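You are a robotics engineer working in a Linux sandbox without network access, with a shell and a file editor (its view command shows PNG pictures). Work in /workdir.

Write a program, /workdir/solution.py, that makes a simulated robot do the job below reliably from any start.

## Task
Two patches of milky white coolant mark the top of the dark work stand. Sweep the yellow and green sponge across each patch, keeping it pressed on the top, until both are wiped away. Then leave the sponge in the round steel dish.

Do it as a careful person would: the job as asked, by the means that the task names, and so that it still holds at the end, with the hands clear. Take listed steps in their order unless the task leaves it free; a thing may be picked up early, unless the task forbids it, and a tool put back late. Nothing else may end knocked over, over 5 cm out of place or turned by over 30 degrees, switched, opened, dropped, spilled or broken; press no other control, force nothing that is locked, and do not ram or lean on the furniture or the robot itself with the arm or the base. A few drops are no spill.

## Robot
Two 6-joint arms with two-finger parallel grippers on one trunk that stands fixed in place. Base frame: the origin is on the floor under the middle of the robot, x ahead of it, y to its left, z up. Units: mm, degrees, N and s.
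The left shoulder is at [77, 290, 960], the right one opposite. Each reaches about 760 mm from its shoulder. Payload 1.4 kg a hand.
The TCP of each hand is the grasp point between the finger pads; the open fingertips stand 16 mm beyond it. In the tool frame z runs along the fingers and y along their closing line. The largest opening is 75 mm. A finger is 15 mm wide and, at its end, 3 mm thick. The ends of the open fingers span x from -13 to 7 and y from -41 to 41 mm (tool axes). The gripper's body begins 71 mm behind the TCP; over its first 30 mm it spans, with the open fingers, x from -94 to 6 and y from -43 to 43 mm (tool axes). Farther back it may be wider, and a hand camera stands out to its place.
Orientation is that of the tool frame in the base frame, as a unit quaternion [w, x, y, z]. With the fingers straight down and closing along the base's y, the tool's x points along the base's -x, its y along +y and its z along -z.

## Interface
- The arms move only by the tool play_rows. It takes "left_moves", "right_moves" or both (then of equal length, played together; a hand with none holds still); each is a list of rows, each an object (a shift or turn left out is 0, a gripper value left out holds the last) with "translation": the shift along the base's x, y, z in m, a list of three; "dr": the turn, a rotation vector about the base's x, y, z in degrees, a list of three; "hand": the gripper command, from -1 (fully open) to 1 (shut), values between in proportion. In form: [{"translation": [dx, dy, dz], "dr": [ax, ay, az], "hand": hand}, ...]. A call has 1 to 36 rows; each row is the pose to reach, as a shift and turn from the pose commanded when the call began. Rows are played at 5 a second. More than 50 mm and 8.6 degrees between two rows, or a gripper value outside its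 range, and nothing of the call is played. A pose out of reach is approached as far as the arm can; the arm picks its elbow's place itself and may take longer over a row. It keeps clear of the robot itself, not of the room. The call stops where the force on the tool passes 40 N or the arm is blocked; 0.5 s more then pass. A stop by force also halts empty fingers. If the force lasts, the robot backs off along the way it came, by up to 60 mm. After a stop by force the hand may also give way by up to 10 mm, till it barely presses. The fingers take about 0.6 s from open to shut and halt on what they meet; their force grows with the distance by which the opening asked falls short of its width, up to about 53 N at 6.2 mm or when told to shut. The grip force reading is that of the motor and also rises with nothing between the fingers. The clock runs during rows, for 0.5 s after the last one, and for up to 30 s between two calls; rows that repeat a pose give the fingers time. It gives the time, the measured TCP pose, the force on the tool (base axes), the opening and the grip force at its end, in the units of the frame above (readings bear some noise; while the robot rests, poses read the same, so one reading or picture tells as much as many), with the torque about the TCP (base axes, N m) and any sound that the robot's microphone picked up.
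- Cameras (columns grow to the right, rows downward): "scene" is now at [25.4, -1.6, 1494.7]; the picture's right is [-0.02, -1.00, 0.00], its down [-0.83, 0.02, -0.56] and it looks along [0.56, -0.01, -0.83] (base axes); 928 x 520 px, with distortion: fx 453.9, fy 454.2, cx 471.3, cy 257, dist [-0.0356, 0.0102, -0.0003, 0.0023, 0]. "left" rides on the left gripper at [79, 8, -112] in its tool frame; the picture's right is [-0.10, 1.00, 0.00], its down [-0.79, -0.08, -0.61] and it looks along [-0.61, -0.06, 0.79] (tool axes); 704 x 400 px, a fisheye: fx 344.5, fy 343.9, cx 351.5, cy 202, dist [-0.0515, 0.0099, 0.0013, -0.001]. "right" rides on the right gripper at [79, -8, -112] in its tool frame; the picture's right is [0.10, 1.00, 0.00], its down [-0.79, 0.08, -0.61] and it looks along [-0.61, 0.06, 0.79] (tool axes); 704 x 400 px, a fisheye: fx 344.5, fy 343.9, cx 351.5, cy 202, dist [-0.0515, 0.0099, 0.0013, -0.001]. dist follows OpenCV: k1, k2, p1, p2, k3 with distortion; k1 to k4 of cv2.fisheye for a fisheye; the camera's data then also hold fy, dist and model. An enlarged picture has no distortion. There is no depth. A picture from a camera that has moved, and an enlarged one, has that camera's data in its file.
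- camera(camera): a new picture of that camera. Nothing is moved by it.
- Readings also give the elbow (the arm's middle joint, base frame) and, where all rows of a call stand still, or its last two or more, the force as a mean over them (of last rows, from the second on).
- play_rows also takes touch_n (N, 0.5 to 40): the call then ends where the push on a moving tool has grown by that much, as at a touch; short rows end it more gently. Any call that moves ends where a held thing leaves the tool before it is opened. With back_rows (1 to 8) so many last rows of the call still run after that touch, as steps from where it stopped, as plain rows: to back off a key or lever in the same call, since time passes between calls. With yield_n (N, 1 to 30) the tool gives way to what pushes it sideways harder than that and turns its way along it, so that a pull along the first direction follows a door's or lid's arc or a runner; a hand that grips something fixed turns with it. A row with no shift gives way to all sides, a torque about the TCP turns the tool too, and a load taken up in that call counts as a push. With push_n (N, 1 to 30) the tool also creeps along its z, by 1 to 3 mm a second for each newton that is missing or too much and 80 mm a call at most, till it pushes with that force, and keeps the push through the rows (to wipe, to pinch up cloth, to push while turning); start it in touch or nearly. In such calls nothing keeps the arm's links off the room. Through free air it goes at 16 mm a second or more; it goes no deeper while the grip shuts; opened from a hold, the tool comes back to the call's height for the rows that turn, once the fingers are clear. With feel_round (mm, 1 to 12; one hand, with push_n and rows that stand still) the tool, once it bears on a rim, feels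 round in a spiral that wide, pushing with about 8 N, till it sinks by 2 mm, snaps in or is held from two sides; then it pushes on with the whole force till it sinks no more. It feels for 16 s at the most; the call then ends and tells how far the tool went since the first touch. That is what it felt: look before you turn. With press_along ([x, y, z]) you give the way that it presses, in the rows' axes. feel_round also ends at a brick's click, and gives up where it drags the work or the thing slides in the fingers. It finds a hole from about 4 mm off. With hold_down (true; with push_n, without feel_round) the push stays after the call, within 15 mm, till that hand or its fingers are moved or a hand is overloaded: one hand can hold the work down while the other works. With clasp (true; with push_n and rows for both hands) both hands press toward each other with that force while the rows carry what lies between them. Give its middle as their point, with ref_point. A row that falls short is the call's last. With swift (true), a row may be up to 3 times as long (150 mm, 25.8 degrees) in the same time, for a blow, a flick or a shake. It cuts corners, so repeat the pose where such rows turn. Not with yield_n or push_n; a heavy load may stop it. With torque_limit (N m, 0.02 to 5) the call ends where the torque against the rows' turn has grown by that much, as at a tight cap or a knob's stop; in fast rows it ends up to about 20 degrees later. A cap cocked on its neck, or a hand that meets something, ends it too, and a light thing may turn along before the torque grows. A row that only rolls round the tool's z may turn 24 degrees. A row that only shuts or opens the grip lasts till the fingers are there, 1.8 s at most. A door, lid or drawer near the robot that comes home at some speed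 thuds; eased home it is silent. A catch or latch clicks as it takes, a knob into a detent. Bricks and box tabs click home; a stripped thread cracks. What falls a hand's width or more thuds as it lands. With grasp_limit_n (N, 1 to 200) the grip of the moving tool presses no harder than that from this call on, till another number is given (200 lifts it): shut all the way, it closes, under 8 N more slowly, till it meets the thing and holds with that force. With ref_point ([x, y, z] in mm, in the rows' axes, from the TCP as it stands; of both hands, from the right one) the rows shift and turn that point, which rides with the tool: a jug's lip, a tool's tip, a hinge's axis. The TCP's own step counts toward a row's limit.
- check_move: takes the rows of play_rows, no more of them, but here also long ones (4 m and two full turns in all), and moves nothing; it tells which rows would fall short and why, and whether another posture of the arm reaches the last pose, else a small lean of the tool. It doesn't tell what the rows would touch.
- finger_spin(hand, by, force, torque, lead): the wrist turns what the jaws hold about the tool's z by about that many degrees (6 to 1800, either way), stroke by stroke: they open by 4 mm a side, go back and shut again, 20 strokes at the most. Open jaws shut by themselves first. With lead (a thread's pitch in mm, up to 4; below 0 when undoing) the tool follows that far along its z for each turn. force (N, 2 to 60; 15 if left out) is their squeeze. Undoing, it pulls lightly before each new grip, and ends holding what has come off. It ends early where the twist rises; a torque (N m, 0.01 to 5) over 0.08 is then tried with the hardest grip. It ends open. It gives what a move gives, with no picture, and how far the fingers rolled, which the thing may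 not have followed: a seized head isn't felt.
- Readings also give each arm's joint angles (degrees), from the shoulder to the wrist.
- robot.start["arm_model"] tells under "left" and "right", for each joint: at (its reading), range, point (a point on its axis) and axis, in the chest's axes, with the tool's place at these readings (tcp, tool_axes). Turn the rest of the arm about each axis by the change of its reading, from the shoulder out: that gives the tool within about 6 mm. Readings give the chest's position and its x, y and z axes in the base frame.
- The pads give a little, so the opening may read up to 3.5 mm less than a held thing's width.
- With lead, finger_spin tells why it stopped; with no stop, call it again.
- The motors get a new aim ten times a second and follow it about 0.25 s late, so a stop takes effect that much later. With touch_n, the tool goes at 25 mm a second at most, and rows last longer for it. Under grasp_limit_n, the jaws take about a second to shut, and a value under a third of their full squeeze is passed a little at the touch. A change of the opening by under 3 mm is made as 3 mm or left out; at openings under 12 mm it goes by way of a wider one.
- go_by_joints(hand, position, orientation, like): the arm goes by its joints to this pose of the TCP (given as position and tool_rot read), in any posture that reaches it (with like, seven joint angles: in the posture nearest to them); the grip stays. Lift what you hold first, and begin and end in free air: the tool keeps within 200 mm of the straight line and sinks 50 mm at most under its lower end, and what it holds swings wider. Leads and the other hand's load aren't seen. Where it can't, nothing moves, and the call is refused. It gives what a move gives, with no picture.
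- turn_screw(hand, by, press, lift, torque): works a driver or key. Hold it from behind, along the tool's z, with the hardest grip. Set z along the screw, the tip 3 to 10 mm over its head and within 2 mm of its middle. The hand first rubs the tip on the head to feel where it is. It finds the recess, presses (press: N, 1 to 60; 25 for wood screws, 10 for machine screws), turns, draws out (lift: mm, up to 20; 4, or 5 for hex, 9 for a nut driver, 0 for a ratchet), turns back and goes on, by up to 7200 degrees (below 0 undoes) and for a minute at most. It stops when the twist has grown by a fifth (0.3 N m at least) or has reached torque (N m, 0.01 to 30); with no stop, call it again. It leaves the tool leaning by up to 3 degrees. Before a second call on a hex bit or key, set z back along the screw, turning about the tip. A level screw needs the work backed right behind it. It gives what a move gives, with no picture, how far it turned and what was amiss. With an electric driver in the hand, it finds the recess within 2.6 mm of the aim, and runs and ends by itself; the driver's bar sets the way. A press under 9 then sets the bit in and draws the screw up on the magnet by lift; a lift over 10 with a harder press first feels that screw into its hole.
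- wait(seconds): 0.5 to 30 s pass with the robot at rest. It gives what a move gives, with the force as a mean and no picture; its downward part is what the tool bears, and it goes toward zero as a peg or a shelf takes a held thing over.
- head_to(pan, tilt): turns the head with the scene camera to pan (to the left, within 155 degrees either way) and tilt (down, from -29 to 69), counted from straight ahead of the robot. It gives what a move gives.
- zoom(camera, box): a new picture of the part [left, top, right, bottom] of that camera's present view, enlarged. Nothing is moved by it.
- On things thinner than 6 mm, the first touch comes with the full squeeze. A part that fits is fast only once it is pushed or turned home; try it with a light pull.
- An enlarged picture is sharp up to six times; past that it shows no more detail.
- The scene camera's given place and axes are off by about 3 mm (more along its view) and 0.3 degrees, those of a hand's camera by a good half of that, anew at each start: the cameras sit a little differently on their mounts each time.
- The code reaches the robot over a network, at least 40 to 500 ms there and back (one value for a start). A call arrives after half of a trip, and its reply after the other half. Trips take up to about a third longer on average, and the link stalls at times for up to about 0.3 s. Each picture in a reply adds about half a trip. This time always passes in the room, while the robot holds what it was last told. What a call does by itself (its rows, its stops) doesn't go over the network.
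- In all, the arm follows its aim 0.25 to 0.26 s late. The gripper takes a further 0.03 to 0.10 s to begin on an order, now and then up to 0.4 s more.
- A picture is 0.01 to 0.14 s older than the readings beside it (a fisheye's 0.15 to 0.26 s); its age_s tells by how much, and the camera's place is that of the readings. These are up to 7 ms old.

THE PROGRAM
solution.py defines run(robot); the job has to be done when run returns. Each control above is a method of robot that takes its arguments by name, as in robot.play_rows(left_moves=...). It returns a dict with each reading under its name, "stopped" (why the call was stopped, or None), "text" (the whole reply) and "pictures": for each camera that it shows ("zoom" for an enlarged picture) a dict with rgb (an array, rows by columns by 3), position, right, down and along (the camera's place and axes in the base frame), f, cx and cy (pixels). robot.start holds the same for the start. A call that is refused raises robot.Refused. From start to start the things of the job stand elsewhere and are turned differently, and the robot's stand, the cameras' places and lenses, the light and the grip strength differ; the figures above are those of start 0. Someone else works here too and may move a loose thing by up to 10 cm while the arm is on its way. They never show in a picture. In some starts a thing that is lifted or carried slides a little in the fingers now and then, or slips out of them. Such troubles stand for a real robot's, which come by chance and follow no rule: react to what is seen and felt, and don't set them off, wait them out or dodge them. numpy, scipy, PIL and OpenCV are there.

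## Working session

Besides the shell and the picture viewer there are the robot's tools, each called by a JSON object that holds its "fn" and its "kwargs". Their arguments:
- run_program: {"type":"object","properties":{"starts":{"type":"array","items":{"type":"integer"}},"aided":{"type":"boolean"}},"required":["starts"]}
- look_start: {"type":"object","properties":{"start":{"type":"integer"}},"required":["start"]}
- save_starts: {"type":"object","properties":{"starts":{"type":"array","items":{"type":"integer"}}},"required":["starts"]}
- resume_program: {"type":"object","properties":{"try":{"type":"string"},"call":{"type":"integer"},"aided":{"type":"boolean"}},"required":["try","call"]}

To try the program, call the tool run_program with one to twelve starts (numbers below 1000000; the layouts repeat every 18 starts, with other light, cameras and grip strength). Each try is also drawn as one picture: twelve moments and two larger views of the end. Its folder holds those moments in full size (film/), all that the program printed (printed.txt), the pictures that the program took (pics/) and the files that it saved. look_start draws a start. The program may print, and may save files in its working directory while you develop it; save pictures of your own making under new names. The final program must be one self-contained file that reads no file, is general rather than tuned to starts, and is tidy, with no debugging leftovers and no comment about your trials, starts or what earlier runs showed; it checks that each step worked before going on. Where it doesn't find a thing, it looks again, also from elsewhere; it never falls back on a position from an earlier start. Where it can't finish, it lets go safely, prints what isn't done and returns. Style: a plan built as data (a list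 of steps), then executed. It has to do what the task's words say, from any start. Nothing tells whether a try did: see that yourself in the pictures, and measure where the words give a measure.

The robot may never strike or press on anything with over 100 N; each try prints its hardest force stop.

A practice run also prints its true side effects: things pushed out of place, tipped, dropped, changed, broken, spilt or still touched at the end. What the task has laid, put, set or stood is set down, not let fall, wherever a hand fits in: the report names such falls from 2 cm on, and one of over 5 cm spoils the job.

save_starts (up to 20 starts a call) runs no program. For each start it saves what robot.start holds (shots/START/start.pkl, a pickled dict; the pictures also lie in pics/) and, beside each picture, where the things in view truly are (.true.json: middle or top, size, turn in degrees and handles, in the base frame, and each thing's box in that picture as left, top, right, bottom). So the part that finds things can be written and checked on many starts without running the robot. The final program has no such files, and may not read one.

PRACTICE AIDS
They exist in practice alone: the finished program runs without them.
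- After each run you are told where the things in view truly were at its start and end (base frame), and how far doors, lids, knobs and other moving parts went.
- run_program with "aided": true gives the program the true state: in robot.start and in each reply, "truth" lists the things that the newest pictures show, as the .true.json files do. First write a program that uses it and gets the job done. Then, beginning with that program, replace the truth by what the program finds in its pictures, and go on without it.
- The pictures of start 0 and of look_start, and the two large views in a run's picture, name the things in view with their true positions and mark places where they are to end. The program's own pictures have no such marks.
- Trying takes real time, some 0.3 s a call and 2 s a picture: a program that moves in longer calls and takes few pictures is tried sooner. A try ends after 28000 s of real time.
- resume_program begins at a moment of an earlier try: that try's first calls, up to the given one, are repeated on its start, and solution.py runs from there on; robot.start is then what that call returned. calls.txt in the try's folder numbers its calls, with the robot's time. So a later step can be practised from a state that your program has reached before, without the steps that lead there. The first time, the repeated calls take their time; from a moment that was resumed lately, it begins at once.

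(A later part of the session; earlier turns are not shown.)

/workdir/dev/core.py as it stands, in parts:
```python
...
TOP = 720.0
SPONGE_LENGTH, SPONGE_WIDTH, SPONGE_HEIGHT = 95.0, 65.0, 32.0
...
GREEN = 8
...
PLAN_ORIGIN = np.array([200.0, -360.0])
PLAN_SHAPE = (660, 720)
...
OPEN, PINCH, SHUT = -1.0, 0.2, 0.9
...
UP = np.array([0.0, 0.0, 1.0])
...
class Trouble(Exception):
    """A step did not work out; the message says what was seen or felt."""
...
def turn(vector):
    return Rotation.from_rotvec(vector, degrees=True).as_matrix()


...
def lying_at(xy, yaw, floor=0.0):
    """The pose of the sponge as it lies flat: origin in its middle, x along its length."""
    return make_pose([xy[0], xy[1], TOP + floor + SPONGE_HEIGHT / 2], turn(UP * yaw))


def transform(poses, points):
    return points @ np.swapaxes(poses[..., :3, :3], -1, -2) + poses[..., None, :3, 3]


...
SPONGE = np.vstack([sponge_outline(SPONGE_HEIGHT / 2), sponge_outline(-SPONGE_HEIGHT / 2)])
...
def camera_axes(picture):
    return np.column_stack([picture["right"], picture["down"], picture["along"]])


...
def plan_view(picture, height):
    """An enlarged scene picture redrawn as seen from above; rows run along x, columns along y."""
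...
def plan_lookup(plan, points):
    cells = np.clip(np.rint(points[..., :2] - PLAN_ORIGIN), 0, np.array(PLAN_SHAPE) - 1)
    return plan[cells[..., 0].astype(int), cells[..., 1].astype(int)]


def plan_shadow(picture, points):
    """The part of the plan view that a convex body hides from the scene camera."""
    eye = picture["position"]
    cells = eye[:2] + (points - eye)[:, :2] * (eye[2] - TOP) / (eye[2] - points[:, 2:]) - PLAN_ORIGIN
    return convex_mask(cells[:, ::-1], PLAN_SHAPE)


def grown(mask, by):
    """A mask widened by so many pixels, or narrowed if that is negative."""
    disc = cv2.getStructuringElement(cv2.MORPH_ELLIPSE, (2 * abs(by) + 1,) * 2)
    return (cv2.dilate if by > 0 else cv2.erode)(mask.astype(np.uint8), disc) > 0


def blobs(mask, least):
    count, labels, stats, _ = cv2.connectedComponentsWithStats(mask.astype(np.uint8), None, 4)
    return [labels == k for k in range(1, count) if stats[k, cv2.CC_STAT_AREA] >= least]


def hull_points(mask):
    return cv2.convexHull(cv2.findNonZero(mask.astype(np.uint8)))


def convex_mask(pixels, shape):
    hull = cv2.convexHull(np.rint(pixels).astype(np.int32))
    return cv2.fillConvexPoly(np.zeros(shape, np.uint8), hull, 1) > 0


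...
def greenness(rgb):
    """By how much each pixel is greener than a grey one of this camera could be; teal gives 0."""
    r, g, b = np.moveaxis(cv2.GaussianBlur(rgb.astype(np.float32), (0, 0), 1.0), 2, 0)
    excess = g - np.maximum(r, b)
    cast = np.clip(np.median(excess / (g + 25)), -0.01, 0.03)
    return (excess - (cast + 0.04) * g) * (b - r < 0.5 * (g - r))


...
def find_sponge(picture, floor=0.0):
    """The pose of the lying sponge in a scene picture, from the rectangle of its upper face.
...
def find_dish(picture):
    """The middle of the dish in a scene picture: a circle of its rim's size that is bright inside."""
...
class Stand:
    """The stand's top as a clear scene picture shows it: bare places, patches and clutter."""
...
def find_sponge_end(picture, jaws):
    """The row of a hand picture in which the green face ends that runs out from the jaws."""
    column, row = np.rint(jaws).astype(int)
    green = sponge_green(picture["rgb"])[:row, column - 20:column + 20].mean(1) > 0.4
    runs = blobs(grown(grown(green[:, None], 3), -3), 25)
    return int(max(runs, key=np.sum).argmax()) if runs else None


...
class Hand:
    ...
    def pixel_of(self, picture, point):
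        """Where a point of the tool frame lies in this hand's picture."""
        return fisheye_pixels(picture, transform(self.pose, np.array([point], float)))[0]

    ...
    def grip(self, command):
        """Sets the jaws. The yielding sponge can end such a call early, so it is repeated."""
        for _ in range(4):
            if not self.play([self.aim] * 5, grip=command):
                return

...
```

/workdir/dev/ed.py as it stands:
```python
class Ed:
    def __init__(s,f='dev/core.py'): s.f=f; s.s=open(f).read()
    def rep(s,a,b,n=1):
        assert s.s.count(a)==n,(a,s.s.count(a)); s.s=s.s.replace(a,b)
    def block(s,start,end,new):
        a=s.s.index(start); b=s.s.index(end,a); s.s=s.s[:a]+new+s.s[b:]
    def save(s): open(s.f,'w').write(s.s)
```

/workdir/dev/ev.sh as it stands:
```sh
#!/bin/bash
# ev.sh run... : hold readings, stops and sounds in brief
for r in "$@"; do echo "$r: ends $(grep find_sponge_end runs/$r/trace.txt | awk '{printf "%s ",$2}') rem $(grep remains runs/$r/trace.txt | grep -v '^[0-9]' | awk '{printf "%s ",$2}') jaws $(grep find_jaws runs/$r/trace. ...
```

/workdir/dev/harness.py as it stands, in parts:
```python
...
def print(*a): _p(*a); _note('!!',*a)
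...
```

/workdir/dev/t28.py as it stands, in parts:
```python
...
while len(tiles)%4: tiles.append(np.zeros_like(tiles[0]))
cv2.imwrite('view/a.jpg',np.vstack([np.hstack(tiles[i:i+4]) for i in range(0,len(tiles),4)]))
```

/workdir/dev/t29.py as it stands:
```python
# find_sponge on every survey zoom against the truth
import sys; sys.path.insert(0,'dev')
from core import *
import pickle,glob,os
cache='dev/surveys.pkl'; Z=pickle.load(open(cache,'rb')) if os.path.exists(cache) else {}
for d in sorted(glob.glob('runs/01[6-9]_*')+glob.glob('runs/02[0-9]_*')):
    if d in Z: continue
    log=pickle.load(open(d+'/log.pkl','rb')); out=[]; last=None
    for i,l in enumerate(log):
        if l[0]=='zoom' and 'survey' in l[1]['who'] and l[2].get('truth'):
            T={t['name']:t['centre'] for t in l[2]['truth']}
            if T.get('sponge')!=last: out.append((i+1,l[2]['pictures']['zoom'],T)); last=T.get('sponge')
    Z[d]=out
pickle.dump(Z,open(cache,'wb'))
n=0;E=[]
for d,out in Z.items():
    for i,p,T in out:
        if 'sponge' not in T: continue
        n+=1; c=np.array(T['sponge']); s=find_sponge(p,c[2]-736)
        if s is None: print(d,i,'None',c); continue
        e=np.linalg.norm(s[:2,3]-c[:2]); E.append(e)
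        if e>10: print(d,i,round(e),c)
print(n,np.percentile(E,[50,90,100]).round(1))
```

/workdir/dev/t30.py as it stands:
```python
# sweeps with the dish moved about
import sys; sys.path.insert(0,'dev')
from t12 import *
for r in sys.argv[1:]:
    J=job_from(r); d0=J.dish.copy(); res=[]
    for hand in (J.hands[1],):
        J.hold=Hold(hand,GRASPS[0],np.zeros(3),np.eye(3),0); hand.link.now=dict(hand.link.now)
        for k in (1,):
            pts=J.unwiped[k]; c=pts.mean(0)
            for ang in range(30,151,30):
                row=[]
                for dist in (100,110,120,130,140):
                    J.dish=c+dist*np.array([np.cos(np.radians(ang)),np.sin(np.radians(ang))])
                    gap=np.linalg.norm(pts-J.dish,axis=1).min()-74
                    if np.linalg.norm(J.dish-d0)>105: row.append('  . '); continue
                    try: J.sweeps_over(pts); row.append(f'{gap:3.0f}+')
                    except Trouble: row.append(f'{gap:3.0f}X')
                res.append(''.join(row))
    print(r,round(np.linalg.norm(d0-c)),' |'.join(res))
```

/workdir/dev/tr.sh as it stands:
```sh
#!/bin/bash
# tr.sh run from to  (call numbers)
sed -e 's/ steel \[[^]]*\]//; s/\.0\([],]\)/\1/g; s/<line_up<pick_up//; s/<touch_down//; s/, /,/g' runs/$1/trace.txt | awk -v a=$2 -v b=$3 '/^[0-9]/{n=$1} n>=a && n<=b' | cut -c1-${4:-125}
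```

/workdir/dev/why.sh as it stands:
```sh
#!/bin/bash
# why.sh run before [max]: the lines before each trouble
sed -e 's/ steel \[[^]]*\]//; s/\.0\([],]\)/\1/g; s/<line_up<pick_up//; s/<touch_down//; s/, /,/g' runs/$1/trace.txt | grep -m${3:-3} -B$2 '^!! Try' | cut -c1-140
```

```bash
cd /workdir && cat > /tmp/e5.py <<'EOF'
import sys; sys.path.insert(0,'dev')
from ed import Ed
e=Ed()
e.rep('''            (column, row), sides, angle = cv2.minAreaRect(hull_points(face))
            excess = np.sort(sides) - [SPONGE_WIDTH, SPONGE_LENGTH]
            whole = face[1:-1, 1:-1].sum() == face.sum() > 0.78 * np.prod(sides)
            if whole and -30 < excess.min() and excess.max() < 16:
''','''            outline = hull_points(face)
            (column, row), sides, angle = cv2.minAreaRect(outline)
            excess = np.sort(sides) - [SPONGE_WIDTH, SPONGE_LENGTH]
            in_view = face[1:-1, 1:-1].sum() == face.sum()
            square = cv2.contourArea(outline) > 0.78 * np.prod(sides)
            if in_view and square and -30 < excess.min() and excess.max() < 16:
''')
e.rep('''        top: the poses at their ends, along the line that keeps farthest from other things."""''',
'''        top: the poses at their ends, along the line that keeps farthest from other things.
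        Where something stands close by, only one end of the sponge is led over the points."""''')
e.rep('''        for yaw, overrun in product(range(-120, 121, 10), (SPONGE_WIDTH / 2 + 4, 12)):
            axes = turn(UP * yaw)[:2, :2]
            low, high = (points @ axes).min(0), (points @ axes).max(0)
            middle, spread = (low[0] + high[0]) / 2, max(8, (high[0] - low[0]) / 2 - 22)
            lanes = [[lying_at(axes @ (middle + side * spread, along), yaw)
                      for along in np.linspace(low[1] - overrun, high[1] + overrun, 5)]
                     for side in (0, 1, -1)]
            options.append((overrun, np.array(lanes)))
''','''        for yaw, overrun, side in product(range(-120, 121, 10), (SPONGE_WIDTH / 2 + 4, 12), (0, 1, -1)):
            axes = turn(UP * yaw)[:2, :2]
            low, high = (points @ axes).min(0), (points @ axes).max(0)
            middle, half = (low[0] + high[0]) / 2, (high[0] - low[0]) / 2
            spread, aside = max(8, half - 22), side * max(0, SPONGE_LENGTH / 2 - half - 4)
            lanes = [[lying_at(axes @ (middle + offset, along), yaw)
                      for along in np.linspace(low[1] - overrun, high[1] + overrun, 5)]
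                     for offset in ([aside] * 3 if side else [0, spread, -spread])]
            options.append((overrun / 2 - 35 * abs(side), np.array(lanes)))
''')
e.rep('''[overrun / 2 for overrun, _ in options])''','''[merit for merit, _ in options])''')
e.save()
EOF
python3 /tmp/e5.py && python3 dev/t29.py && time python3 dev/t30.py 019_start34 019_start35 019_start36 019_start40; python3 - <<'EOF'
import sys; sys.path.insert(0,'/workdir/dev')
from core import *
import pickle
Z=pickle.load(open('/workdir/dev/surveys.pkl','rb'))
p=[x for x in Z['runs/022_start24'] if x[0]==248][0][1]
g=greenness(plan_view(p,30))
for least in (8,16):
  for f in blobs(grown(grown(g>least,-2),2),1500):
    h=hull_points(f); r=cv2.minAreaRect(h); print(least,f.sum(),np.round(r[0]),np.round(r[1]),cv2.contourArea(h)/np.prod(r[1]))
EOF
```

```text
runs/016_start10 5 11 [618.  -3. 736.]
runs/016_start10 175 12 [472. 241. 750.]
runs/019_start33 5 11 [532. -87. 736.]
runs/019_start44 139 None [ 221. -323.  284.]
runs/019_start44 142 None [ 151. -116.   62.]
runs/022_start24 248 None [394. 177. 765.]
164 [ 4.9  8.2 11.6]
019_start34 161   .   .   .   .   .  | -8X  2X 11+ 21+ 31+ |-12X -2X  8+ 18+ 28+ | -9X  1X 11+ 21+ 31+ |  .   .   .   .   . 
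019_start35 182   .   .   .   .   .  | -8X  2X 11+ 21+ 31+ |-12X -2X  8+ 18+ 28+ |  .   .   .   .   .  |  .   .   .   .   . 
019_start36 148   .   .   .   .   .  | -8X  1X 11+ 21+ 31+ |-12X -2X  8+ 18+ 28+ | -9X  1X 11X 21+ 31+ |  .   .   .   .   . 
019_start40 162   .   .   .   .   .  | -8X  2X 11+ 21+ 31+ |-12X -2X  8+ 18+ 28+ | -9X  1X 11X 21+ 31+ |  .   .   .   .   . 
8 3478 [550. 220.] [ 46. 100.] 0.8239485124130156
8 3706 [ 24. 616.] [86. 49.] 0.8678215472235405
8 50277 [380. 617.] [ 84. 677.] 0.8818052331715551
16 3549 [ 24. 617.] [48. 83.] 0.8765063245509402
16 49011 [381. 618.] [ 81. 676.] 0.8899937906348163
real	0m21.338s
user	0m21.303s
sys	0m0.170s
```

```bash
cd /workdir && cat > /tmp/e6.py <<'EOF'
import sys; sys.path.insert(0,'dev')
from ed import Ed
e=Ed()
e.block('    green = greenness(plan_view(picture, floor','def find_dish','''    green = greenness(plan_view(picture, floor + SPONGE_HEIGHT - 2))
    found = []
    for least in (GREEN, 2 * GREEN):
        for face in blobs(grown(grown(green > least, -2), 2), 2500):
            outline = hull_points(face)
            (column, row), sides, angle = cv2.minAreaRect(outline)
            excess = np.sort(sides) - [SPONGE_WIDTH, SPONGE_LENGTH]
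            in_view = face[1:-1, 1:-1].sum() == face.sum()
            square = cv2.contourArea(outline) > 0.75 * np.prod(sides)
            if in_view and square and -30 < excess.min() and excess.max() < 16:
                pose = lying_at(PLAN_ORIGIN + [row, column], (sides[0] > sides[1]) * 90 - angle, floor)
                found.append((np.abs(excess).max() + least, pose))
    return min(found, key=lambda entry: entry[0])[1] if found else None


''')
e.rep('''            if len(self.stand.patches) == 2:
                self.patches = sorted(self.stand.patches, key=lambda patch: patch.any(0).argmax())
                return
            missing = "a patch"
''','''            if len(self.stand.patches) < 2:
                missing = "a patch"
            elif plan_lookup(self.stand.inset, self.sponge[:3, 3]) == 0:
                missing = "the sponge"
            else:
                self.patches = sorted(self.stand.patches, key=lambda patch: patch.any(0).argmax())
                return
''')
e.save()
EOF
python3 /tmp/e6.py && python3 dev/t29.py && python3 - <<'EOF'
import sys; sys.path.insert(0,'/workdir/dev')
from core import *
import pickle
Z=pickle.load(open('/workdir/dev/surveys.pkl','rb')); m=[]
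for d,out in Z.items():
    if not out: continue
    p=out[0][1]; S=Stand(p,find_dish(p),find_sponge(p))
    for i,q,T in out[1:]:
        s=find_sponge(q); dd=find_dish(q)
        if s is None or dd is None: continue
        S2=Stand(q,dd,s,S.patches); m.append((round(float(plan_lookup(S2.inset,s[:3,3]))),d[5:],i,int((S2.inset>0).sum()//1000)))
print(sorted(m)[:8]); print(sorted(m,key=lambda x:x[3])[:4],sorted(m,key=lambda x:x[3])[-3:])
EOF
```

```text
runs/016_start10 5 11 [618.  -3. 736.]
runs/016_start10 175 12 [472. 241. 750.]
runs/019_start33 5 11 [532. -87. 736.]
runs/019_start44 139 None [ 221. -323.  284.]
runs/019_start44 142 None [ 151. -116.   62.]
runs/022_start24 248 None [394. 177. 765.]
164 [ 4.9  8.2 11.6]
[(53, '019_start37', 158, 227), (55, '017_start19', 318, 229), (64, '016_start10', 175, 235), (67, '017_start21', 186, 230), (67, '018_start32', 178, 232), (74, '016_start8', 169, 229), (74, '017_start9', 175, 229), (75, '021_start44', 209, 232)]
[(127, '019_start37', 112, 226), (155, '017_start20', 122, 227), (93, '017_start20', 168, 227), (53, '019_start37', 158, 227)] [(146, '021_start43', 26, 236), (137, '021_start43', 185, 236), (118, '021_start43', 247, 236)]
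```

```bash
cd /workdir && awk 'length>100{print FILENAME":"FNR": "length": "$0}' dev/core.py | cut -c1-150; python3 -m pyflakes dev/core.py 2>&1 | head; python3 - <<'EOF'
import re,ast
s=open('/workdir/dev/core.py').read(); t=ast.parse(s)
names=[n.name for n in ast.walk(t) if isinstance(n,(ast.FunctionDef,ast.ClassDef))]+[x.id for n in t.body if isinstance(n,ast.Assign) for x in ast.walk(n.targets[0]) if isinstance(x,ast.Name)]
print([n for n in names if len(re.findall(r'\b'+n+r'\b',s))<2])
EOF
cat dev/core.py dev/harness.py > solution.py
```

```text
dev/core.py:103: 102:     count = int(max(np.linalg.norm(shift) / step, (abs(swing) + np.linalg.norm(lean)) / 6, least)) + 1
dev/core.py:217: 101:     cells = eye[:2] + (points - eye)[:, :2] * (eye[2] - TOP) / (eye[2] - points[:, 2:]) - PLAN_ORIGIN
dev/core.py:278: 103:                 pose = lying_at(PLAN_ORIGIN + [row, column], (sides[0] > sides[1]) * 90 - angle, floor)
dev/core.py:284: 102:     """The middle of the dish in a scene picture: a circle of its rim's size that is bright inside."""
dev/core.py:314: 101:         known = grown(plan_shadow(picture, rim) | plan_shadow(picture, transform(sponge, SPONGE)), 6)
dev/core.py:340: 101:         """How tall a thing standing at each place could be and still fit into the covered pixels."""
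dev/core.py:468: 107:         return dict(picture, position=picture["position"] - self.camera_error * camera_axes(picture)[:, 0])
dev/core.py:521: 103:         """Takes the sideways strain out of the joints, so that the hand does not spring when freed."""
dev/core.py:634: 103:         """With both hands empty and aside, finds the dish, the sponge, the patches and the clutter."""
dev/core.py:919: 104:         for yaw, overrun, side in product(range(-120, 121, 10), (SPONGE_WIDTH / 2 + 4, 12), (0, 1, -1)):
dev/core.py:975: 102:         """Holds the sponge over a place from which the arm hides no patch; False if there is none."""
dev/core.py:1030: 101:         """The pose over the dish's middle that is reached with the least turn of the held sponge."""
dev/core.py:1081: 102:         """Sets the sponge down on a free place if it is held, opens the jaws and clears the hands."""
dev/core.py:1151: 105:     """Tries a step until it works, with the hands cleared after each failure; False if it never does."""
python3.13: No module named pyflakes
[]
```

{"fn": "run_program", "kwargs": {"starts": [45,46,47,48,49,50,51,52,53,54,55,56]}}

```text
start 45: the program ran to its end; ended at 332 s after 224 calls; force stops 0; side effects: none; picture: runs/024_start45/film.png
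truly, at the start (base frame, mm): sponge middle [643.0, -162.0, 736.0]; steel parts dish middle [538.0, 132.0, 741.0], turned -88.0 degrees; stepped steel shaft middle [650.0, -278.0, 762.0], turned 120.0 degrees; cast angle bracket middle [669.0, 101.0, 742.0], turned -69.0 degrees; cast angle bracket middle [671.0, 1.0, 742.0], turned -108.0 degrees; hex key middle [715.0, -190.0, 722.0], turned -80.0 degrees
truly, at the end (base frame, mm): sponge middle [545.0, 129.0, 750.0]; steel parts dish middle [538.0, 132.0, 741.0], turned -88.0 degrees; low pedestal fan rotor middle [236.0, 571.0, 900.0], turned to 0.0 degrees (shut 0.0, open 360.0)
truly, parts that move: low pedestal fan rotor turns from 0 (shut) to 360 (open) degrees: 0 at the start, 0 to 0 on the way, 0 at the end
Done: both patches are wiped away and the sponge lies in the dish.

start 46: the program ran to its end; ended at 355 s after 211 calls; force stops 0; side effects: none; picture: runs/024_start46/film.png
truly, at the start (base frame, mm): sponge middle [618.0, -3.0, 736.0]; steel parts dish middle [469.0, 242.0, 741.0], turned -177.0 degrees; stepped steel shaft middle [650.0, -178.0, 762.0], turned 120.0 degrees; hex key middle [715.0, -90.0, 722.0], turned -80.0 degrees; dark work stand middle [575.0, 50.0, 360.0], turned -90.0 degrees; cast angle bracket middle [671.0, 101.0, 742.0], turned -108.0 degrees
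truly, at the end (base frame, mm): sponge middle [473.0, 238.0, 750.0]; steel parts dish middle [469.0, 242.0, 741.0], turned -177.0 degrees; low pedestal fan rotor middle [236.0, 671.0, 900.0], turned to 0.0 degrees (shut 0.0, open 360.0)
truly, parts that move: low pedestal fan rotor turns from 0 (shut) to 360 (open) degrees: 0 at the start, 0 to 0 on the way, 0 at the end
Done: both patches are wiped away and the sponge lies in the dish.

start 47: the program ran to its end; ended at 310 s after 250 calls; force stops 0; side effects: none; picture: runs/024_start47/film.png
truly, at the start (base frame, mm): sponge middle [619.0, -113.0, 736.0]; steel parts dish middle [442.0, 103.0, 741.0], turned -111.0 degrees
truly, at the end (base frame, mm): sponge middle [439.0, 92.0, 750.0]; steel parts dish middle [442.0, 103.0, 741.0], turned -111.0 degrees; low pedestal fan rotor middle [236.0, 571.0, 900.0], turned to 0.0 degrees (shut 0.0, open 360.0)
truly, parts that move: low pedestal fan rotor turns from 0 (shut) to 360 (open) degrees: 0 at the start, 0 to 0 on the way, 0 at the end
Trying to leave the sponge in the dish: the sponge is not between the jaws.
Done: both patches are wiped away and the sponge lies in the dish.

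start 48: the program ran to its end; ended at 340 s after 225 calls; force stops 0; side effects: none; picture: runs/024_start48/film.png
truly, at the start (base frame, mm): sponge middle [627.0, -41.0, 736.0]; steel parts dish middle [453.0, 172.0, 741.0], turned 105.0 degrees; cast angle bracket middle [669.0, 151.0, 742.0], turned -69.0 degrees; stepped steel shaft middle [650.0, -228.0, 762.0], turned 120.0 degrees; cast angle bracket middle [671.0, 51.0, 742.0], turned -108.0 degrees
truly, at the end (base frame, mm): sponge middle [453.0, 78.0, 750.0]; steel parts dish middle [444.0, 80.0, 741.0], turned 105.0 degrees; low pedestal fan rotor middle [236.0, 621.0, 900.0], turned to 0.0 degrees (shut 0.0, open 360.0)
truly, parts that move: low pedestal fan rotor turns from 0 (shut) to 360 (open) degrees: 0 at the start, 0 to 0 on the way, 0 at the end
Done: both patches are wiped away and the sponge lies in the dish.

start 49: the program ran to its end; ended at 277 s after 211 calls; force stops 0; side effects: none; picture: runs/024_start49/film.png
truly, at the start (base frame, mm): sponge middle [567.0, -109.0, 736.0]; steel parts dish middle [464.0, 173.0, 741.0], turned 150.0 degrees; stepped steel shaft middle [600.0, -228.0, 762.0], turned 120.0 degrees; hex key middle [665.0, -140.0, 722.0], turned -80.0 degrees; stepped steel shaft middle [715.0, -225.0, 762.0], turned -90.0 degrees; cast angle bracket middle [621.0, 51.0, 742.0], turned -108.0 degrees; cast angle bracket middle [619.0, 151.0, 742.0], turned -69.0 degrees; stepped steel shaft middle [715.0, -60.0, 762.0], turned -60.0 degrees; dark work stand middle [525.0, 0.0, 360.0], turned -90.0 degrees
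truly, at the end (base frame, mm): sponge middle [464.0, 167.0, 750.0]; steel parts dish middle [464.0, 173.0, 741.0], turned 150.0 degrees; low pedestal fan rotor middle [186.0, 621.0, 900.0], turned to 0.0 degrees (shut 0.0, open 360.0); stepped steel shaft middle [600.0, -228.0, 762.0], turned 120.0 degrees
truly, parts that move: low pedestal fan rotor turns from 0 (shut) to 360 (open) degrees: 0 at the start, 0 to 0 on the way, 0 at the end
Done: both patches are wiped away and the sponge lies in the dish.

start 50: the program ran to its end; ended at 284 s after 208 calls; force stops 0; side effects: none; picture: runs/024_start50/film.png
truly, at the start (base frame, mm): sponge middle [563.0, -67.0, 736.0]; steel parts dish middle [378.0, 192.0, 741.0], turned 79.0 degrees; stepped steel shaft middle [600.0, -228.0, 762.0], turned 120.0 degrees; hex key middle [665.0, -140.0, 722.0], turned -80.0 degrees; cast angle bracket middle [619.0, 151.0, 742.0], turned -69.0 degrees; cast angle bracket middle [621.0, 51.0, 742.0], turned -108.0 degrees
truly, at the end (base frame, mm): sponge middle [384.0, 187.0, 750.0]; steel parts dish middle [378.0, 192.0, 741.0], turned 79.0 degrees; low pedestal fan rotor middle [186.0, 621.0, 900.0], turned to 0.0 degrees (shut 0.0, open 360.0); stepped steel shaft middle [600.0, -228.0, 762.0], turned 120.0 degrees
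truly, parts that move: low pedestal fan rotor turns from 0 (shut) to 360 (open) degrees: 0 at the start, 0 to 0 on the way, 0 at the end
Done: both patches are wiped away and the sponge lies in the dish.

start 51: the program ran to its end; ended at 301 s after 221 calls; force stops 0; side effects: none; picture: runs/024_start51/film.png
truly, at the start (base frame, mm): sponge middle [532.0, -87.0, 736.0]; steel parts dish middle [362.0, 161.0, 741.0], turned -109.0 degrees; cast angle bracket middle [569.0, 151.0, 742.0], turned -69.0 degrees; stepped steel shaft middle [550.0, -228.0, 762.0], turned 120.0 degrees; cast angle bracket middle [571.0, 51.0, 742.0], turned -108.0 degrees; hex key middle [615.0, -140.0, 722.0], turned -80.0 degrees; round aluminium billet middle [660.0, 200.0, 740.0], turned 30.0 degrees; turned pulley middle [655.0, 110.0, 733.0], turned 0.0 degrees; stepped steel shaft middle [665.0, -225.0, 762.0], turned -90.0 degrees; round aluminium billet middle [655.0, 20.0, 740.0], turned -30.0 degrees; stepped steel shaft middle [665.0, -60.0, 762.0], turned -60.0 degrees; dark work stand middle [475.0, 0.0, 360.0], turned -90.0 degrees
truly, at the end (base frame, mm): sponge middle [364.0, 155.0, 750.0]; steel parts dish middle [362.0, 161.0, 741.0], turned -109.0 degrees; low pedestal fan rotor middle [136.0, 621.0, 900.0], turned to 0.0 degrees (shut 0.0, open 360.0); stepped steel shaft middle [550.0, -228.0, 762.0], turned 120.0 degrees; cast angle bracket middle [569.0, 151.0, 742.0], turned -69.0 degrees
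truly, parts that move: low pedestal fan rotor turns from 0 (shut) to 360 (open) degrees: 0 at the start, 0 to 0 on the way, 0 at the end
Done: both patches are wiped away and the sponge lies in the dish.

start 52: the program ran to its end; ended at 189 s after 122 calls; force stops 0; side effects: none; picture: runs/024_start52/film.png
truly, at the start (base frame, mm): sponge middle [566.0, -104.0, 736.0]; steel parts dish middle [400.0, 102.0, 741.0], turned 170.0 degrees; stepped steel shaft middle [600.0, -278.0, 762.0], turned 120.0 degrees; cast angle bracket middle [619.0, 101.0, 742.0], turned -69.0 degrees; cast angle bracket middle [621.0, 1.0, 742.0], turned -108.0 degrees; hex key middle [665.0, -190.0, 722.0], turned -80.0 degrees; stepped steel shaft middle [715.0, -275.0, 762.0], turned -90.0 degrees; dark work stand middle [525.0, -50.0, 360.0], turned -90.0 degrees; stepped steel shaft middle [715.0, -110.0, 762.0], turned -60.0 degrees; turned pulley middle [705.0, 60.0, 733.0], turned 0.0 degrees; round aluminium billet middle [710.0, 150.0, 740.0], turned 30.0 degrees; round aluminium billet middle [705.0, -30.0, 740.0], turned -30.0 degrees
truly, at the end (base frame, mm): sponge middle [398.0, 111.0, 750.0]; steel parts dish middle [400.0, 102.0, 741.0], turned 170.0 degrees; low pedestal fan rotor middle [186.0, 571.0, 900.0], turned to 0.0 degrees (shut 0.0, open 360.0); stepped steel shaft middle [600.0, -278.0, 762.0], turned 120.0 degrees
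truly, parts that move: low pedestal fan rotor turns from 0 (shut) to 360 (open) degrees: 0 at the start, 0 to 0 on the way, 0 at the end
Done: both patches are wiped away and the sponge lies in the dish.

start 53: the program ran to its end; ended at 268 s after 150 calls; force stops 0; side effects: none; picture: runs/024_start53/film.png
truly, at the start (base frame, mm): sponge middle [472.0, -42.0, 736.0]; steel parts dish middle [368.0, 124.0, 741.0], turned 173.0 degrees; cast angle bracket middle [569.0, 101.0, 742.0], turned -69.0 degrees; stepped steel shaft middle [550.0, -278.0, 762.0], turned 120.0 degrees; cast angle bracket middle [571.0, 1.0, 742.0], turned -108.0 degrees; hex key middle [615.0, -190.0, 722.0], turned -80.0 degrees; dark work stand middle [475.0, -50.0, 360.0], turned -90.0 degrees; turned pulley middle [655.0, 60.0, 733.0], turned 0.0 degrees; round aluminium billet middle [655.0, -30.0, 740.0], turned -30.0 degrees; round aluminium billet middle [660.0, 150.0, 740.0], turned 30.0 degrees; stepped steel shaft middle [665.0, -275.0, 762.0], turned -90.0 degrees; stepped steel shaft middle [665.0, -110.0, 762.0], turned -60.0 degrees
truly, at the end (base frame, mm): sponge middle [372.0, 119.0, 750.0]; steel parts dish middle [368.0, 124.0, 741.0], turned 173.0 degrees; low pedestal fan rotor middle [136.0, 571.0, 900.0], turned to 0.0 degrees (shut 0.0, open 360.0); stepped steel shaft middle [550.0, -278.0, 762.0], turned 120.0 degrees
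truly, parts that move: low pedestal fan rotor turns from 0 (shut) to 360 (open) degrees: 0 at the start, 0 to 0 on the way, 0 at the end
Done: both patches are wiped away and the sponge lies in the dish.

start 54: the program ran to its end; ended at 315 s after 208 calls; force stops 0; side effects: none; picture: runs/024_start54/film.png
truly, at the start (base frame, mm): sponge middle [568.0, -64.0, 736.0]; steel parts dish middle [442.0, 139.0, 741.0], turned -174.0 degrees; cast angle bracket middle [669.0, 151.0, 742.0], turned -69.0 degrees; cast angle bracket middle [671.0, 51.0, 742.0], turned -108.0 degrees; stepped steel shaft middle [650.0, -228.0, 762.0], turned 120.0 degrees
truly, at the end (base frame, mm): sponge middle [446.0, 137.0, 750.0]; steel parts dish middle [442.0, 139.0, 741.0], turned -174.0 degrees; low pedestal fan rotor middle [236.0, 621.0, 900.0], turned to 0.0 degrees (shut 0.0, open 360.0)
truly, parts that move: low pedestal fan rotor turns from 0 (shut) to 360 (open) degrees: 0 at the start, 0 to 0 on the way, 0 at the end
Done: both patches are wiped away and the sponge lies in the dish.

start 55: the program ran to its end; ended at 286 s after 188 calls; force stops 0; side effects: none; picture: runs/024_start55/film.png
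truly, at the start (base frame, mm): sponge middle [573.0, -130.0, 736.0]; steel parts dish middle [468.0, 204.0, 741.0], turned 5.0 degrees; stepped steel shaft middle [600.0, -228.0, 762.0], turned 120.0 degrees; hex key middle [665.0, -140.0, 722.0], turned -80.0 degrees; stepped steel shaft middle [715.0, -225.0, 762.0], turned -90.0 degrees; cast angle bracket middle [619.0, 151.0, 742.0], turned -69.0 degrees; stepped steel shaft middle [715.0, -60.0, 762.0], turned -60.0 degrees; cast angle bracket middle [621.0, 51.0, 742.0], turned -108.0 degrees; dark work stand middle [525.0, 0.0, 360.0], turned -90.0 degrees; round aluminium billet middle [705.0, 20.0, 740.0], turned -30.0 degrees; turned pulley middle [705.0, 110.0, 733.0], turned 0.0 degrees
truly, at the end (base frame, mm): sponge middle [472.0, 204.0, 750.0]; steel parts dish middle [468.0, 204.0, 741.0], turned 5.0 degrees; low pedestal fan rotor middle [186.0, 621.0, 900.0], turned to 0.0 degrees (shut 0.0, open 360.0); stepped steel shaft middle [600.0, -228.0, 762.0], turned 120.0 degrees
truly, parts that move: low pedestal fan rotor turns from 0 (shut) to 360 (open) degrees: 0 at the start, 0 to 0 on the way, 0 at the end
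Done: both patches are wiped away and the sponge lies in the dish.

start 56: the program ran to its end; ended at 246 s after 190 calls; force stops 0; side effects: none; picture: runs/024_start56/film.png
truly, at the start (base frame, mm): sponge middle [511.0, -129.0, 736.0]; steel parts dish middle [428.0, 165.0, 741.0], turned -109.0 degrees; stepped steel shaft middle [550.0, -228.0, 762.0], turned 120.0 degrees; hex key middle [615.0, -140.0, 722.0], turned -80.0 degrees; stepped steel shaft middle [665.0, -225.0, 762.0], turned -90.0 degrees; cast angle bracket middle [569.0, 151.0, 742.0], turned -69.0 degrees; stepped steel shaft middle [665.0, -60.0, 762.0], turned -60.0 degrees; cast angle bracket middle [571.0, 51.0, 742.0], turned -108.0 degrees; round aluminium billet middle [655.0, 20.0, 740.0], turned -30.0 degrees; dark work stand middle [475.0, 0.0, 360.0], turned -90.0 degrees
truly, at the end (base frame, mm): sponge middle [433.0, 164.0, 750.0]; steel parts dish middle [428.0, 165.0, 741.0], turned -109.0 degrees; low pedestal fan rotor middle [136.0, 621.0, 900.0], turned to 0.0 degrees (shut 0.0, open 360.0); stepped steel shaft middle [550.0, -228.0, 762.0], turned 120.0 degrees; cast angle bracket middle [569.0, 151.0, 742.0], turned -69.0 degrees
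truly, parts that move: low pedestal fan rotor turns from 0 (shut) to 360 (open) degrees: 0 at the start, 0 to 0 on the way, 0 at the end
Done: both patches are wiped away and the sponge lies in the dish.
```

```bash
cd /workdir && dev/ev.sh 024_start47 024_start53 024_start55; dev/why.sh 024_start47 8 1; grep -n "INJ\|!!" runs/024_start47/trace.txt; cat > dev/final_tops.py <<'EOF'
# the last scene zoom of each run, both patch places, plain and high-pass; works from pics/ alone
import sys,glob,json; sys.path.insert(0,'dev')
from core import *
def load(f):
    j=json.load(open(f[:-4]+'.json')); p={k:(np.array(v) if isinstance(v,list) else v) for k,v in j.items()}
    p['rgb']=cv2.imread(f)[...,::-1]; return p
rows=[]
for d in sorted(sum([glob.glob('runs/'+a) for a in sys.argv[1:]],[])):
    z=sorted(glob.glob(d+'/pics/*_zoom.png')); p,q=load(z[0]),load(z[-1])
    S=Stand(p,find_dish(p),find_sponge(p)); P=sorted(S.patches,key=lambda m:m.any(0).argmax()); tiles=[]
    for m in P:
        c=np.argwhere(m).mean(0).astype(int); cut=lambda pic:plan_view(pic,0)[c[0]-50:c[0]+50,c[1]-50:c[1]+50]
        v=cut(q); hp=np.clip(128+(cv2.GaussianBlur(v,(0,0),1)-cv2.GaussianBlur(v,(0,0),6))*6,0,255)
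        tiles+=[cut(p),hp]
    t=np.hstack(tiles).astype(np.uint8)[...,::-1].copy(); cv2.putText(t,d[5:].replace('_start',':'),(2,11),0,0.4,(0,0,255),1); rows.append(np.pad(t,((0,4),(0,8),(0,0))))
while len(rows)%3: rows.append(np.zeros_like(rows[0]))
cv2.imwrite('view/a.jpg',np.vstack([np.hstack(rows[i:i+3]) for i in range(0,len(rows),3)]),[1,92])
EOF
cat runs/024_start47/pics/006_zoom.json | head -c 400; python3 dev/final_tops.py '024_*'
```

```text
024_start47: ends 99 89 86 88 88 90 86 86 84 77 90 89 84 85  rem 0 0  jaws -1.8 -4.2 
024_start53: ends 88 79 79 81 82 82 82 82  rem 0 0  jaws -0.9 
67 wipe stopped in row 10 (right hand): the held thing left the tool; the commanded pose is now the measured one
71 wipe stopped in row 14 (right hand): the held thing left the tool; the commanded pose is now the measured one
024_start55: ends 112 97 96 99 99 101 99 100 89 80 80  rem 0 0  jaws -3.3 1.3 
    fit_sponge ([453.5,-81.7,739.8],-25.4,[-0.1,7])
171 grip<pick_up t232.9 l n5 [456.9,-83.5,756] F[-3.3,1.2,2.3] g31.0/10.4 q[43,58,0,71,21,93,19] 
172 pick_up
    find_sponge_end 84
173 settle<lift<pick_up t234.2 l n3 [453,-79.2,761.8] F[1.2,-2.1,-3.1] g31.0/9.4 q[43,58,0,70,24,93,19] 
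174 settle<lift<pick_up t235.2 l n2 [456.4,-83.4,781.7] F[2.8,-2.9,-1.9] g41.5/1.8 q[43,56,0,69,25,93,19] 
175 check_hold<pick_up
    find_sponge_end 77
!! Trying to leave the sponge in the dish: the sponge is not between the jaws.
218:!! Trying to leave the sponge in the dish: the sponge is not between the jaws.
318:!! Done: both patches are wiped away and the sponge lies in the dish.
{"position": [22.8, -0.1, 1491.9], "right": [-0.001, -1.0, 0.0], "down": [-0.8488, 0.0009, -0.5287], "along": [0.5287, -0.0005, -0.8488], "f": 884.7, "cx": 467.3, "cy": 235.2, "age_s": 0.024}
```

View /workdir/view/a.jpg

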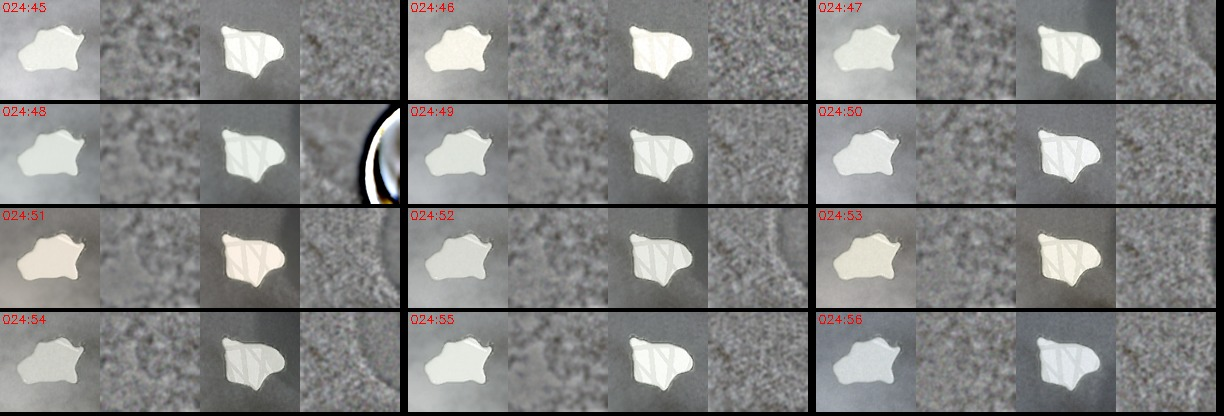

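```bash
cd /workdir && dev/tr.sh 024_start47 174 184 150; echo; dev/tr.sh 024_start53 65 73 190; for r in runs/01[6-9]_* runs/02[1-4]_*; do grep -E '^[0-9]+ (wipe|carry|settle<lift|settle<touch|lower<touch|settle<lower_into)' $r/trace.txt | grep -oE '^[0-9]+ [a-z<_]+|g[0-9.]+/[0-9.]+' | paste - - | awk -v r=$r '{split(substr($3,2),a,"/"); if (a[1]>34||a[2]<5) print r,$0}'; done 2>/dev/null | head -20
```

```text
174 settle<lift<pick_up t235.2 l n2 [456.4,-83.4,781.7] F[2.8,-2.9,-1.9] g41.5/1.8 q[43,56,0,69,25,93,19] 
175 check_hold<pick_up
    find_sponge_end 77
!! Trying to leave the sponge in the dish: the sponge is not between the jaws.
176 grip<recover t237.1 l n5 [456.5,-83.6,782.4] F[-0.1,0.1,-1.3] g75.1/0.1 q[43,55,0,69,25,93,19] 
177 rise<park<recover t238.3 l n3 [454.9,-82.3,847.4] F[1.1,-0.3,-3] g75.1/0.1 q[43,51,0,62,38,93,19] 
178 park<recover t241.7 l n14 [243.5,285.3,999.2] F[3.6,-0.9,3.4] g75.1/0.1 q[4,-14,0,111,77,90,4] 
179 look<survey<off_dish
    find_dish [445. 107.]
    find_sponge ([464.4,-66.3],-26)
    find_sponge ([455.3,-64.9],-26)
180 look<survey<off_dish
    find_dish [445. 107.]
    find_sponge ([464.3,-66.1],-26)
    find_sponge ([455.4,-64.8],-26)
181 look<survey
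    find_dish [445. 107.]
    find_sponge ([464.4,-66.2],-26)
    find_sponge ([455.4,-64.8],-26)
182 approach<pick_up t245.4 l n11 [412.7,-25.3,875.8] F[-5.6,6.4,-0.5] g75.1/0.0 q[43,36,0,81,38,97,16] 
183 approach<pick_up t246.8 l n4 [441.2,-53.8,808.1] F[-8,8,1] g75.1/0.2 q[43,50,0,73,32,97,16] 
184 sight
    fit_sponge ([462,-93.5,740.4],-22.7,[-0.9,7])

65 wipe t99.9 r n7 [474.9,-137.7,739.8] F[-5.6,-4,7.1] g31.0/12.2 q[25,49,0,89,33,114,74] 
66 wipe t104.9 r n20 [351.8,-259,741.3] F[3.3,3.2,4.9] g30.9/11.4 q[11,21,0,148,-13,108,60] 
67 wipe t108.1 r n17 [362.4,-249.2,742.1] F[0,-0.9,2.1] g31.7/10.3 q[18,33,0,122,23,119,64] stopped in row 10 (right hand): the held thing left the tool; the commanded pose is now the measur
68 wipe t111.5 r n12 [440.7,-182.1,736.9] F[-7.8,-6.4,14.5] g31.7/10.8 q[21,43,0,104,26,114,70] 
69 wipe t115.8 r n17 [344.2,-223.8,742.3] F[3,2.7,4.3] g30.7/11.4 q[18,21,0,151,-17,109,68] 
70 wipe t117.6 r n4 [341.6,-231.7,742.8] F[2.2,3.9,6] g30.7/10.2 q[15,20,0,152,-18,106,65] 
71 wipe t121.8 r n18 [366.9,-207,742.8] F[-1.1,-0.7,4.2] g30.7/10.8 q[25,38,0,113,33,119,72] stopped in row 14 (right hand): the held thing left the tool; the commanded pose is now the measu
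72 wipe t125.0 r n11 [445.1,-135.9,739.2] F[-5.6,-5.5,10] g31.0/12.8 q[27,44,0,101,25,114,76] 
73 wipe t126.8 r n4 [444.6,-138.5,739.9] F[1.1,1.1,7.8] g31.0/11.8 q[26,41,0,106,20,113,76] 
runs/024_start47 174 settle<lift<pick_up	g41.5/1.8
runs/024_start51 61 settle<lift<wipe	g47.4/5.2
```

```bash
cd /workdir && for r in runs/01[6-9]_* runs/02[1-4]_*; do n=$(grep -E '^[0-9]+ wipe.*stopped' $r/trace.txt | wc -l); [ $n -gt 0 ] && echo $r $n; done; python3 - <<'EOF'
import pickle,glob,numpy as np
from scipy.spatial.transform import Rotation as Ro
out=[]
for d in sorted(glob.glob('/workdir/runs/024_*')+glob.glob('/workdir/runs/021_*')):
    log=pickle.load(open(d+'/log.pkl','rb')); T=[];F=[];Z=[];E=[]
    for n,k,r in log:
        if n=='play_rows' and k['who']=='wipe':
            h='left' if 'left_moves' in k else 'right'; w,x,y,z=r[h+'_tool_rot']; R=Ro.from_quat([x,y,z,w]).as_matrix()
            T.append(np.degrees(np.arccos(-R[2,2]))); F.append(r[h+'_contact_force'][2]); Z.append((np.array(r[h+'_position'])+R@[7,0,16])[2]-720); E.append(r[h+'_joint angles'][3])
    print(d[-11:],'lean',np.round([min(T),max(T)]),'Fz',np.round([min(F),np.mean(F),max(F)],1),'tip',np.round([min(Z),max(Z)]),'elbow',np.round([min(E),max(E)]))
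EOF
```

```text
runs/017_start19 2
runs/019_start37 2
runs/022_start34 1
runs/024_start46 1
runs/024_start53 2
021_start35 lean [25. 33.] Fz [2.  5.3 8.3] tip [ 3. 10.] elbow [102. 149.]
021_start43 lean [27. 31.] Fz [2.2 4.9 7.5] tip [2. 7.] elbow [ 60. 124.]
021_start44 lean [28. 35.] Fz [2.  4.5 7. ] tip [ 6. 12.] elbow [ 69. 124.]
024_start45 lean [26. 34.] Fz [2.2 5.6 7.5] tip [ 5. 16.] elbow [ 73. 128.]
024_start46 lean [30. 35.] Fz [1.1 4.2 7.1] tip [ 9. 14.] elbow [ 74. 115.]
024_start47 lean [25. 30.] Fz [2.9 4.7 6.8] tip [ 6. 11.] elbow [ 68. 128.]
024_start48 lean [28. 33.] Fz [1.9 5.2 8.2] tip [ 5. 10.] elbow [ 62. 124.]
024_start49 lean [29. 33.] Fz [2.2 5.2 7.9] tip [2. 8.] elbow [ 92. 138.]
024_start50 lean [25. 29.] Fz [3.2 5.9 8.7] tip [3. 7.] elbow [ 61. 134.]
024_start51 lean [27. 32.] Fz [1.1 4.5 8.1] tip [3. 9.] elbow [ 87. 140.]
024_start52 lean [25. 29.] Fz [-0.5  2.9  6.5] tip [ 4. 10.] elbow [ 77. 129.]
024_start53 lean [25. 31.] Fz [ 0.6  5.5 16.1] tip [-1. 12.] elbow [ 90. 153.]
024_start54 lean [28. 32.] Fz [2.5 4.8 6.7] tip [ 6. 10.] elbow [ 60. 114.]
024_start55 lean [31. 36.] Fz [ 0.9  5.5 10.7] tip [-2.  3.] elbow [ 65. 137.]
024_start56 lean [29. 35.] Fz [2.  4.9 8.5] tip [ 7. 18.] elbow [ 96. 148.]
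```

```bash
cd /workdir && cp dev/core.py dev/core_v4.py && cat > /tmp/e7.py <<'EOF'
import sys; sys.path.insert(0,'dev')
from ed import Ed
e=Ed()
e.rep('''    def picture(self):
        picture = self.link.picture(self.side)
        if self.camera_error is None:
            return picture
        return dict(picture, position=picture["position"] - self.camera_error * camera_axes(picture)[:, 0])
''','''    def holds(self):
        """Whether the sponge is between the jaws; a grip that has gone slack is renewed first."""
        if not self.squeezing:
            self.grip(PINCH)
        return self.squeezing

    def picture(self):
        picture = self.link.picture(self.side)
        error = (self.camera_error or 0.0) * camera_axes(picture)[:, 0]
        return dict(picture, position=picture["position"] - error)
''')
e.rep('''"left the tool" in stopped and self.squeezing)''','''"left the tool" in stopped and self.holds())''')
e.rep('''        picture = hand.picture()
        end = find_sponge_end(picture, hand.pixel_of(picture, (12, 0, 0)))
        if end is None or not hand.squeezing:
            raise Trouble("the sponge is not between the jaws")
        return end
''','''        """Where the held sponge ends in the hand's picture."""
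        if hand.holds():
            picture = hand.picture()
            end = find_sponge_end(picture, hand.pixel_of(picture, (12, 0, 0)))
            if end is not None:
                return end
        raise Trouble("the sponge is not between the jaws")
''')
e.rep('''            if not hand.squeezing:
                raise Trouble("the sponge has slipped out of the jaws")''','''            if not hand.holds():
                raise Trouble("the sponge has slipped out of the jaws")''')
e.rep('''        """Sets the sponge down on a free place if it is held, opens the jaws and clears the hands."""
        if self.hold and self.hold.hand.squeezing:''','''        """Sets a held sponge down on a free place, opens the jaws and clears the hands."""
        if self.hold and self.hold.hand.holds():''')
# long lines
e.rep('''    count = int(max(np.linalg.norm(shift) / step, (abs(swing) + np.linalg.norm(lean)) / 6, least)) + 1
''','''    angle = abs(swing) + np.linalg.norm(lean)
    count = int(max(np.linalg.norm(shift) / step, angle / 6, least)) + 1
''')
e.rep('''    cells = eye[:2] + (points - eye)[:, :2] * (eye[2] - TOP) / (eye[2] - points[:, 2:]) - PLAN_ORIGIN
    return convex_mask(cells[:, ::-1], PLAN_SHAPE)
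''','''    spots = eye[:2] + (points - eye)[:, :2] * (eye[2] - TOP) / (eye[2] - points[:, 2:])
    return convex_mask((spots - PLAN_ORIGIN)[:, ::-1], PLAN_SHAPE)
''')
e.rep('''                pose = lying_at(PLAN_ORIGIN + [row, column], (sides[0] > sides[1]) * 90 - angle, floor)
''','''                yaw = (sides[0] > sides[1]) * 90 - angle
                pose = lying_at(PLAN_ORIGIN + [row, column], yaw, floor)
''')
e.rep('''"""The middle of the dish in a scene picture: a circle of its rim's size that is bright inside."""''','''"""The dish's middle in a scene picture: a circle of its rim's size that is bright inside."""''')
e.rep('''        known = grown(plan_shadow(picture, rim) | plan_shadow(picture, transform(sponge, SPONGE)), 6)
''','''        known = plan_shadow(picture, rim) | plan_shadow(picture, transform(sponge, SPONGE))
        known = grown(known, 6)
''')
e.rep('''"""How tall a thing standing at each place could be and still fit into the covered pixels."""''','''"""How tall a thing at each place could be and still fit into the covered pixels."""''')
e.rep('''"""Takes the sideways strain out of the joints, so that the hand does not spring when freed."""''','''"""Takes the sideways strain out of the joints, lest the hand spring when it is freed."""''')
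e.rep('''"""With both hands empty and aside, finds the dish, the sponge, the patches and the clutter."""''','''"""With the empty hands aside, finds the dish, the sponge, the patches and the clutter."""''')
e.rep('''        for yaw, overrun, side in product(range(-120, 121, 10), (SPONGE_WIDTH / 2 + 4, 12), (0, 1, -1)):
''','''        overruns = (SPONGE_WIDTH / 2 + 4, 12)
        for yaw, overrun, side in product(range(-120, 121, 10), overruns, (0, 1, -1)):
''')
e.rep('''"""Holds the sponge over a place from which the arm hides no patch; False if there is none."""''','''"""Holds the sponge where the arm hides no patch; False if there is no such place."""''')
e.rep('''"""The pose over the dish's middle that is reached with the least turn of the held sponge."""''','''"""The pose in the dish's middle that is reached with the least turn of the sponge."""''')
e.rep('''"""Tries a step until it works, with the hands cleared after each failure; False if it never does."""''','''"""Tries a step until it works, clearing the hands after each failure; False if it does not."""''')
e.save()
EOF
python3 /tmp/e7.py && awk 'length>100{print FNR": "length}' dev/core.py; cat dev/core.py dev/harness.py > solution.py; python3 -c "import ast;ast.parse(open('solution.py').read())"
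```

```text
(no output)
```

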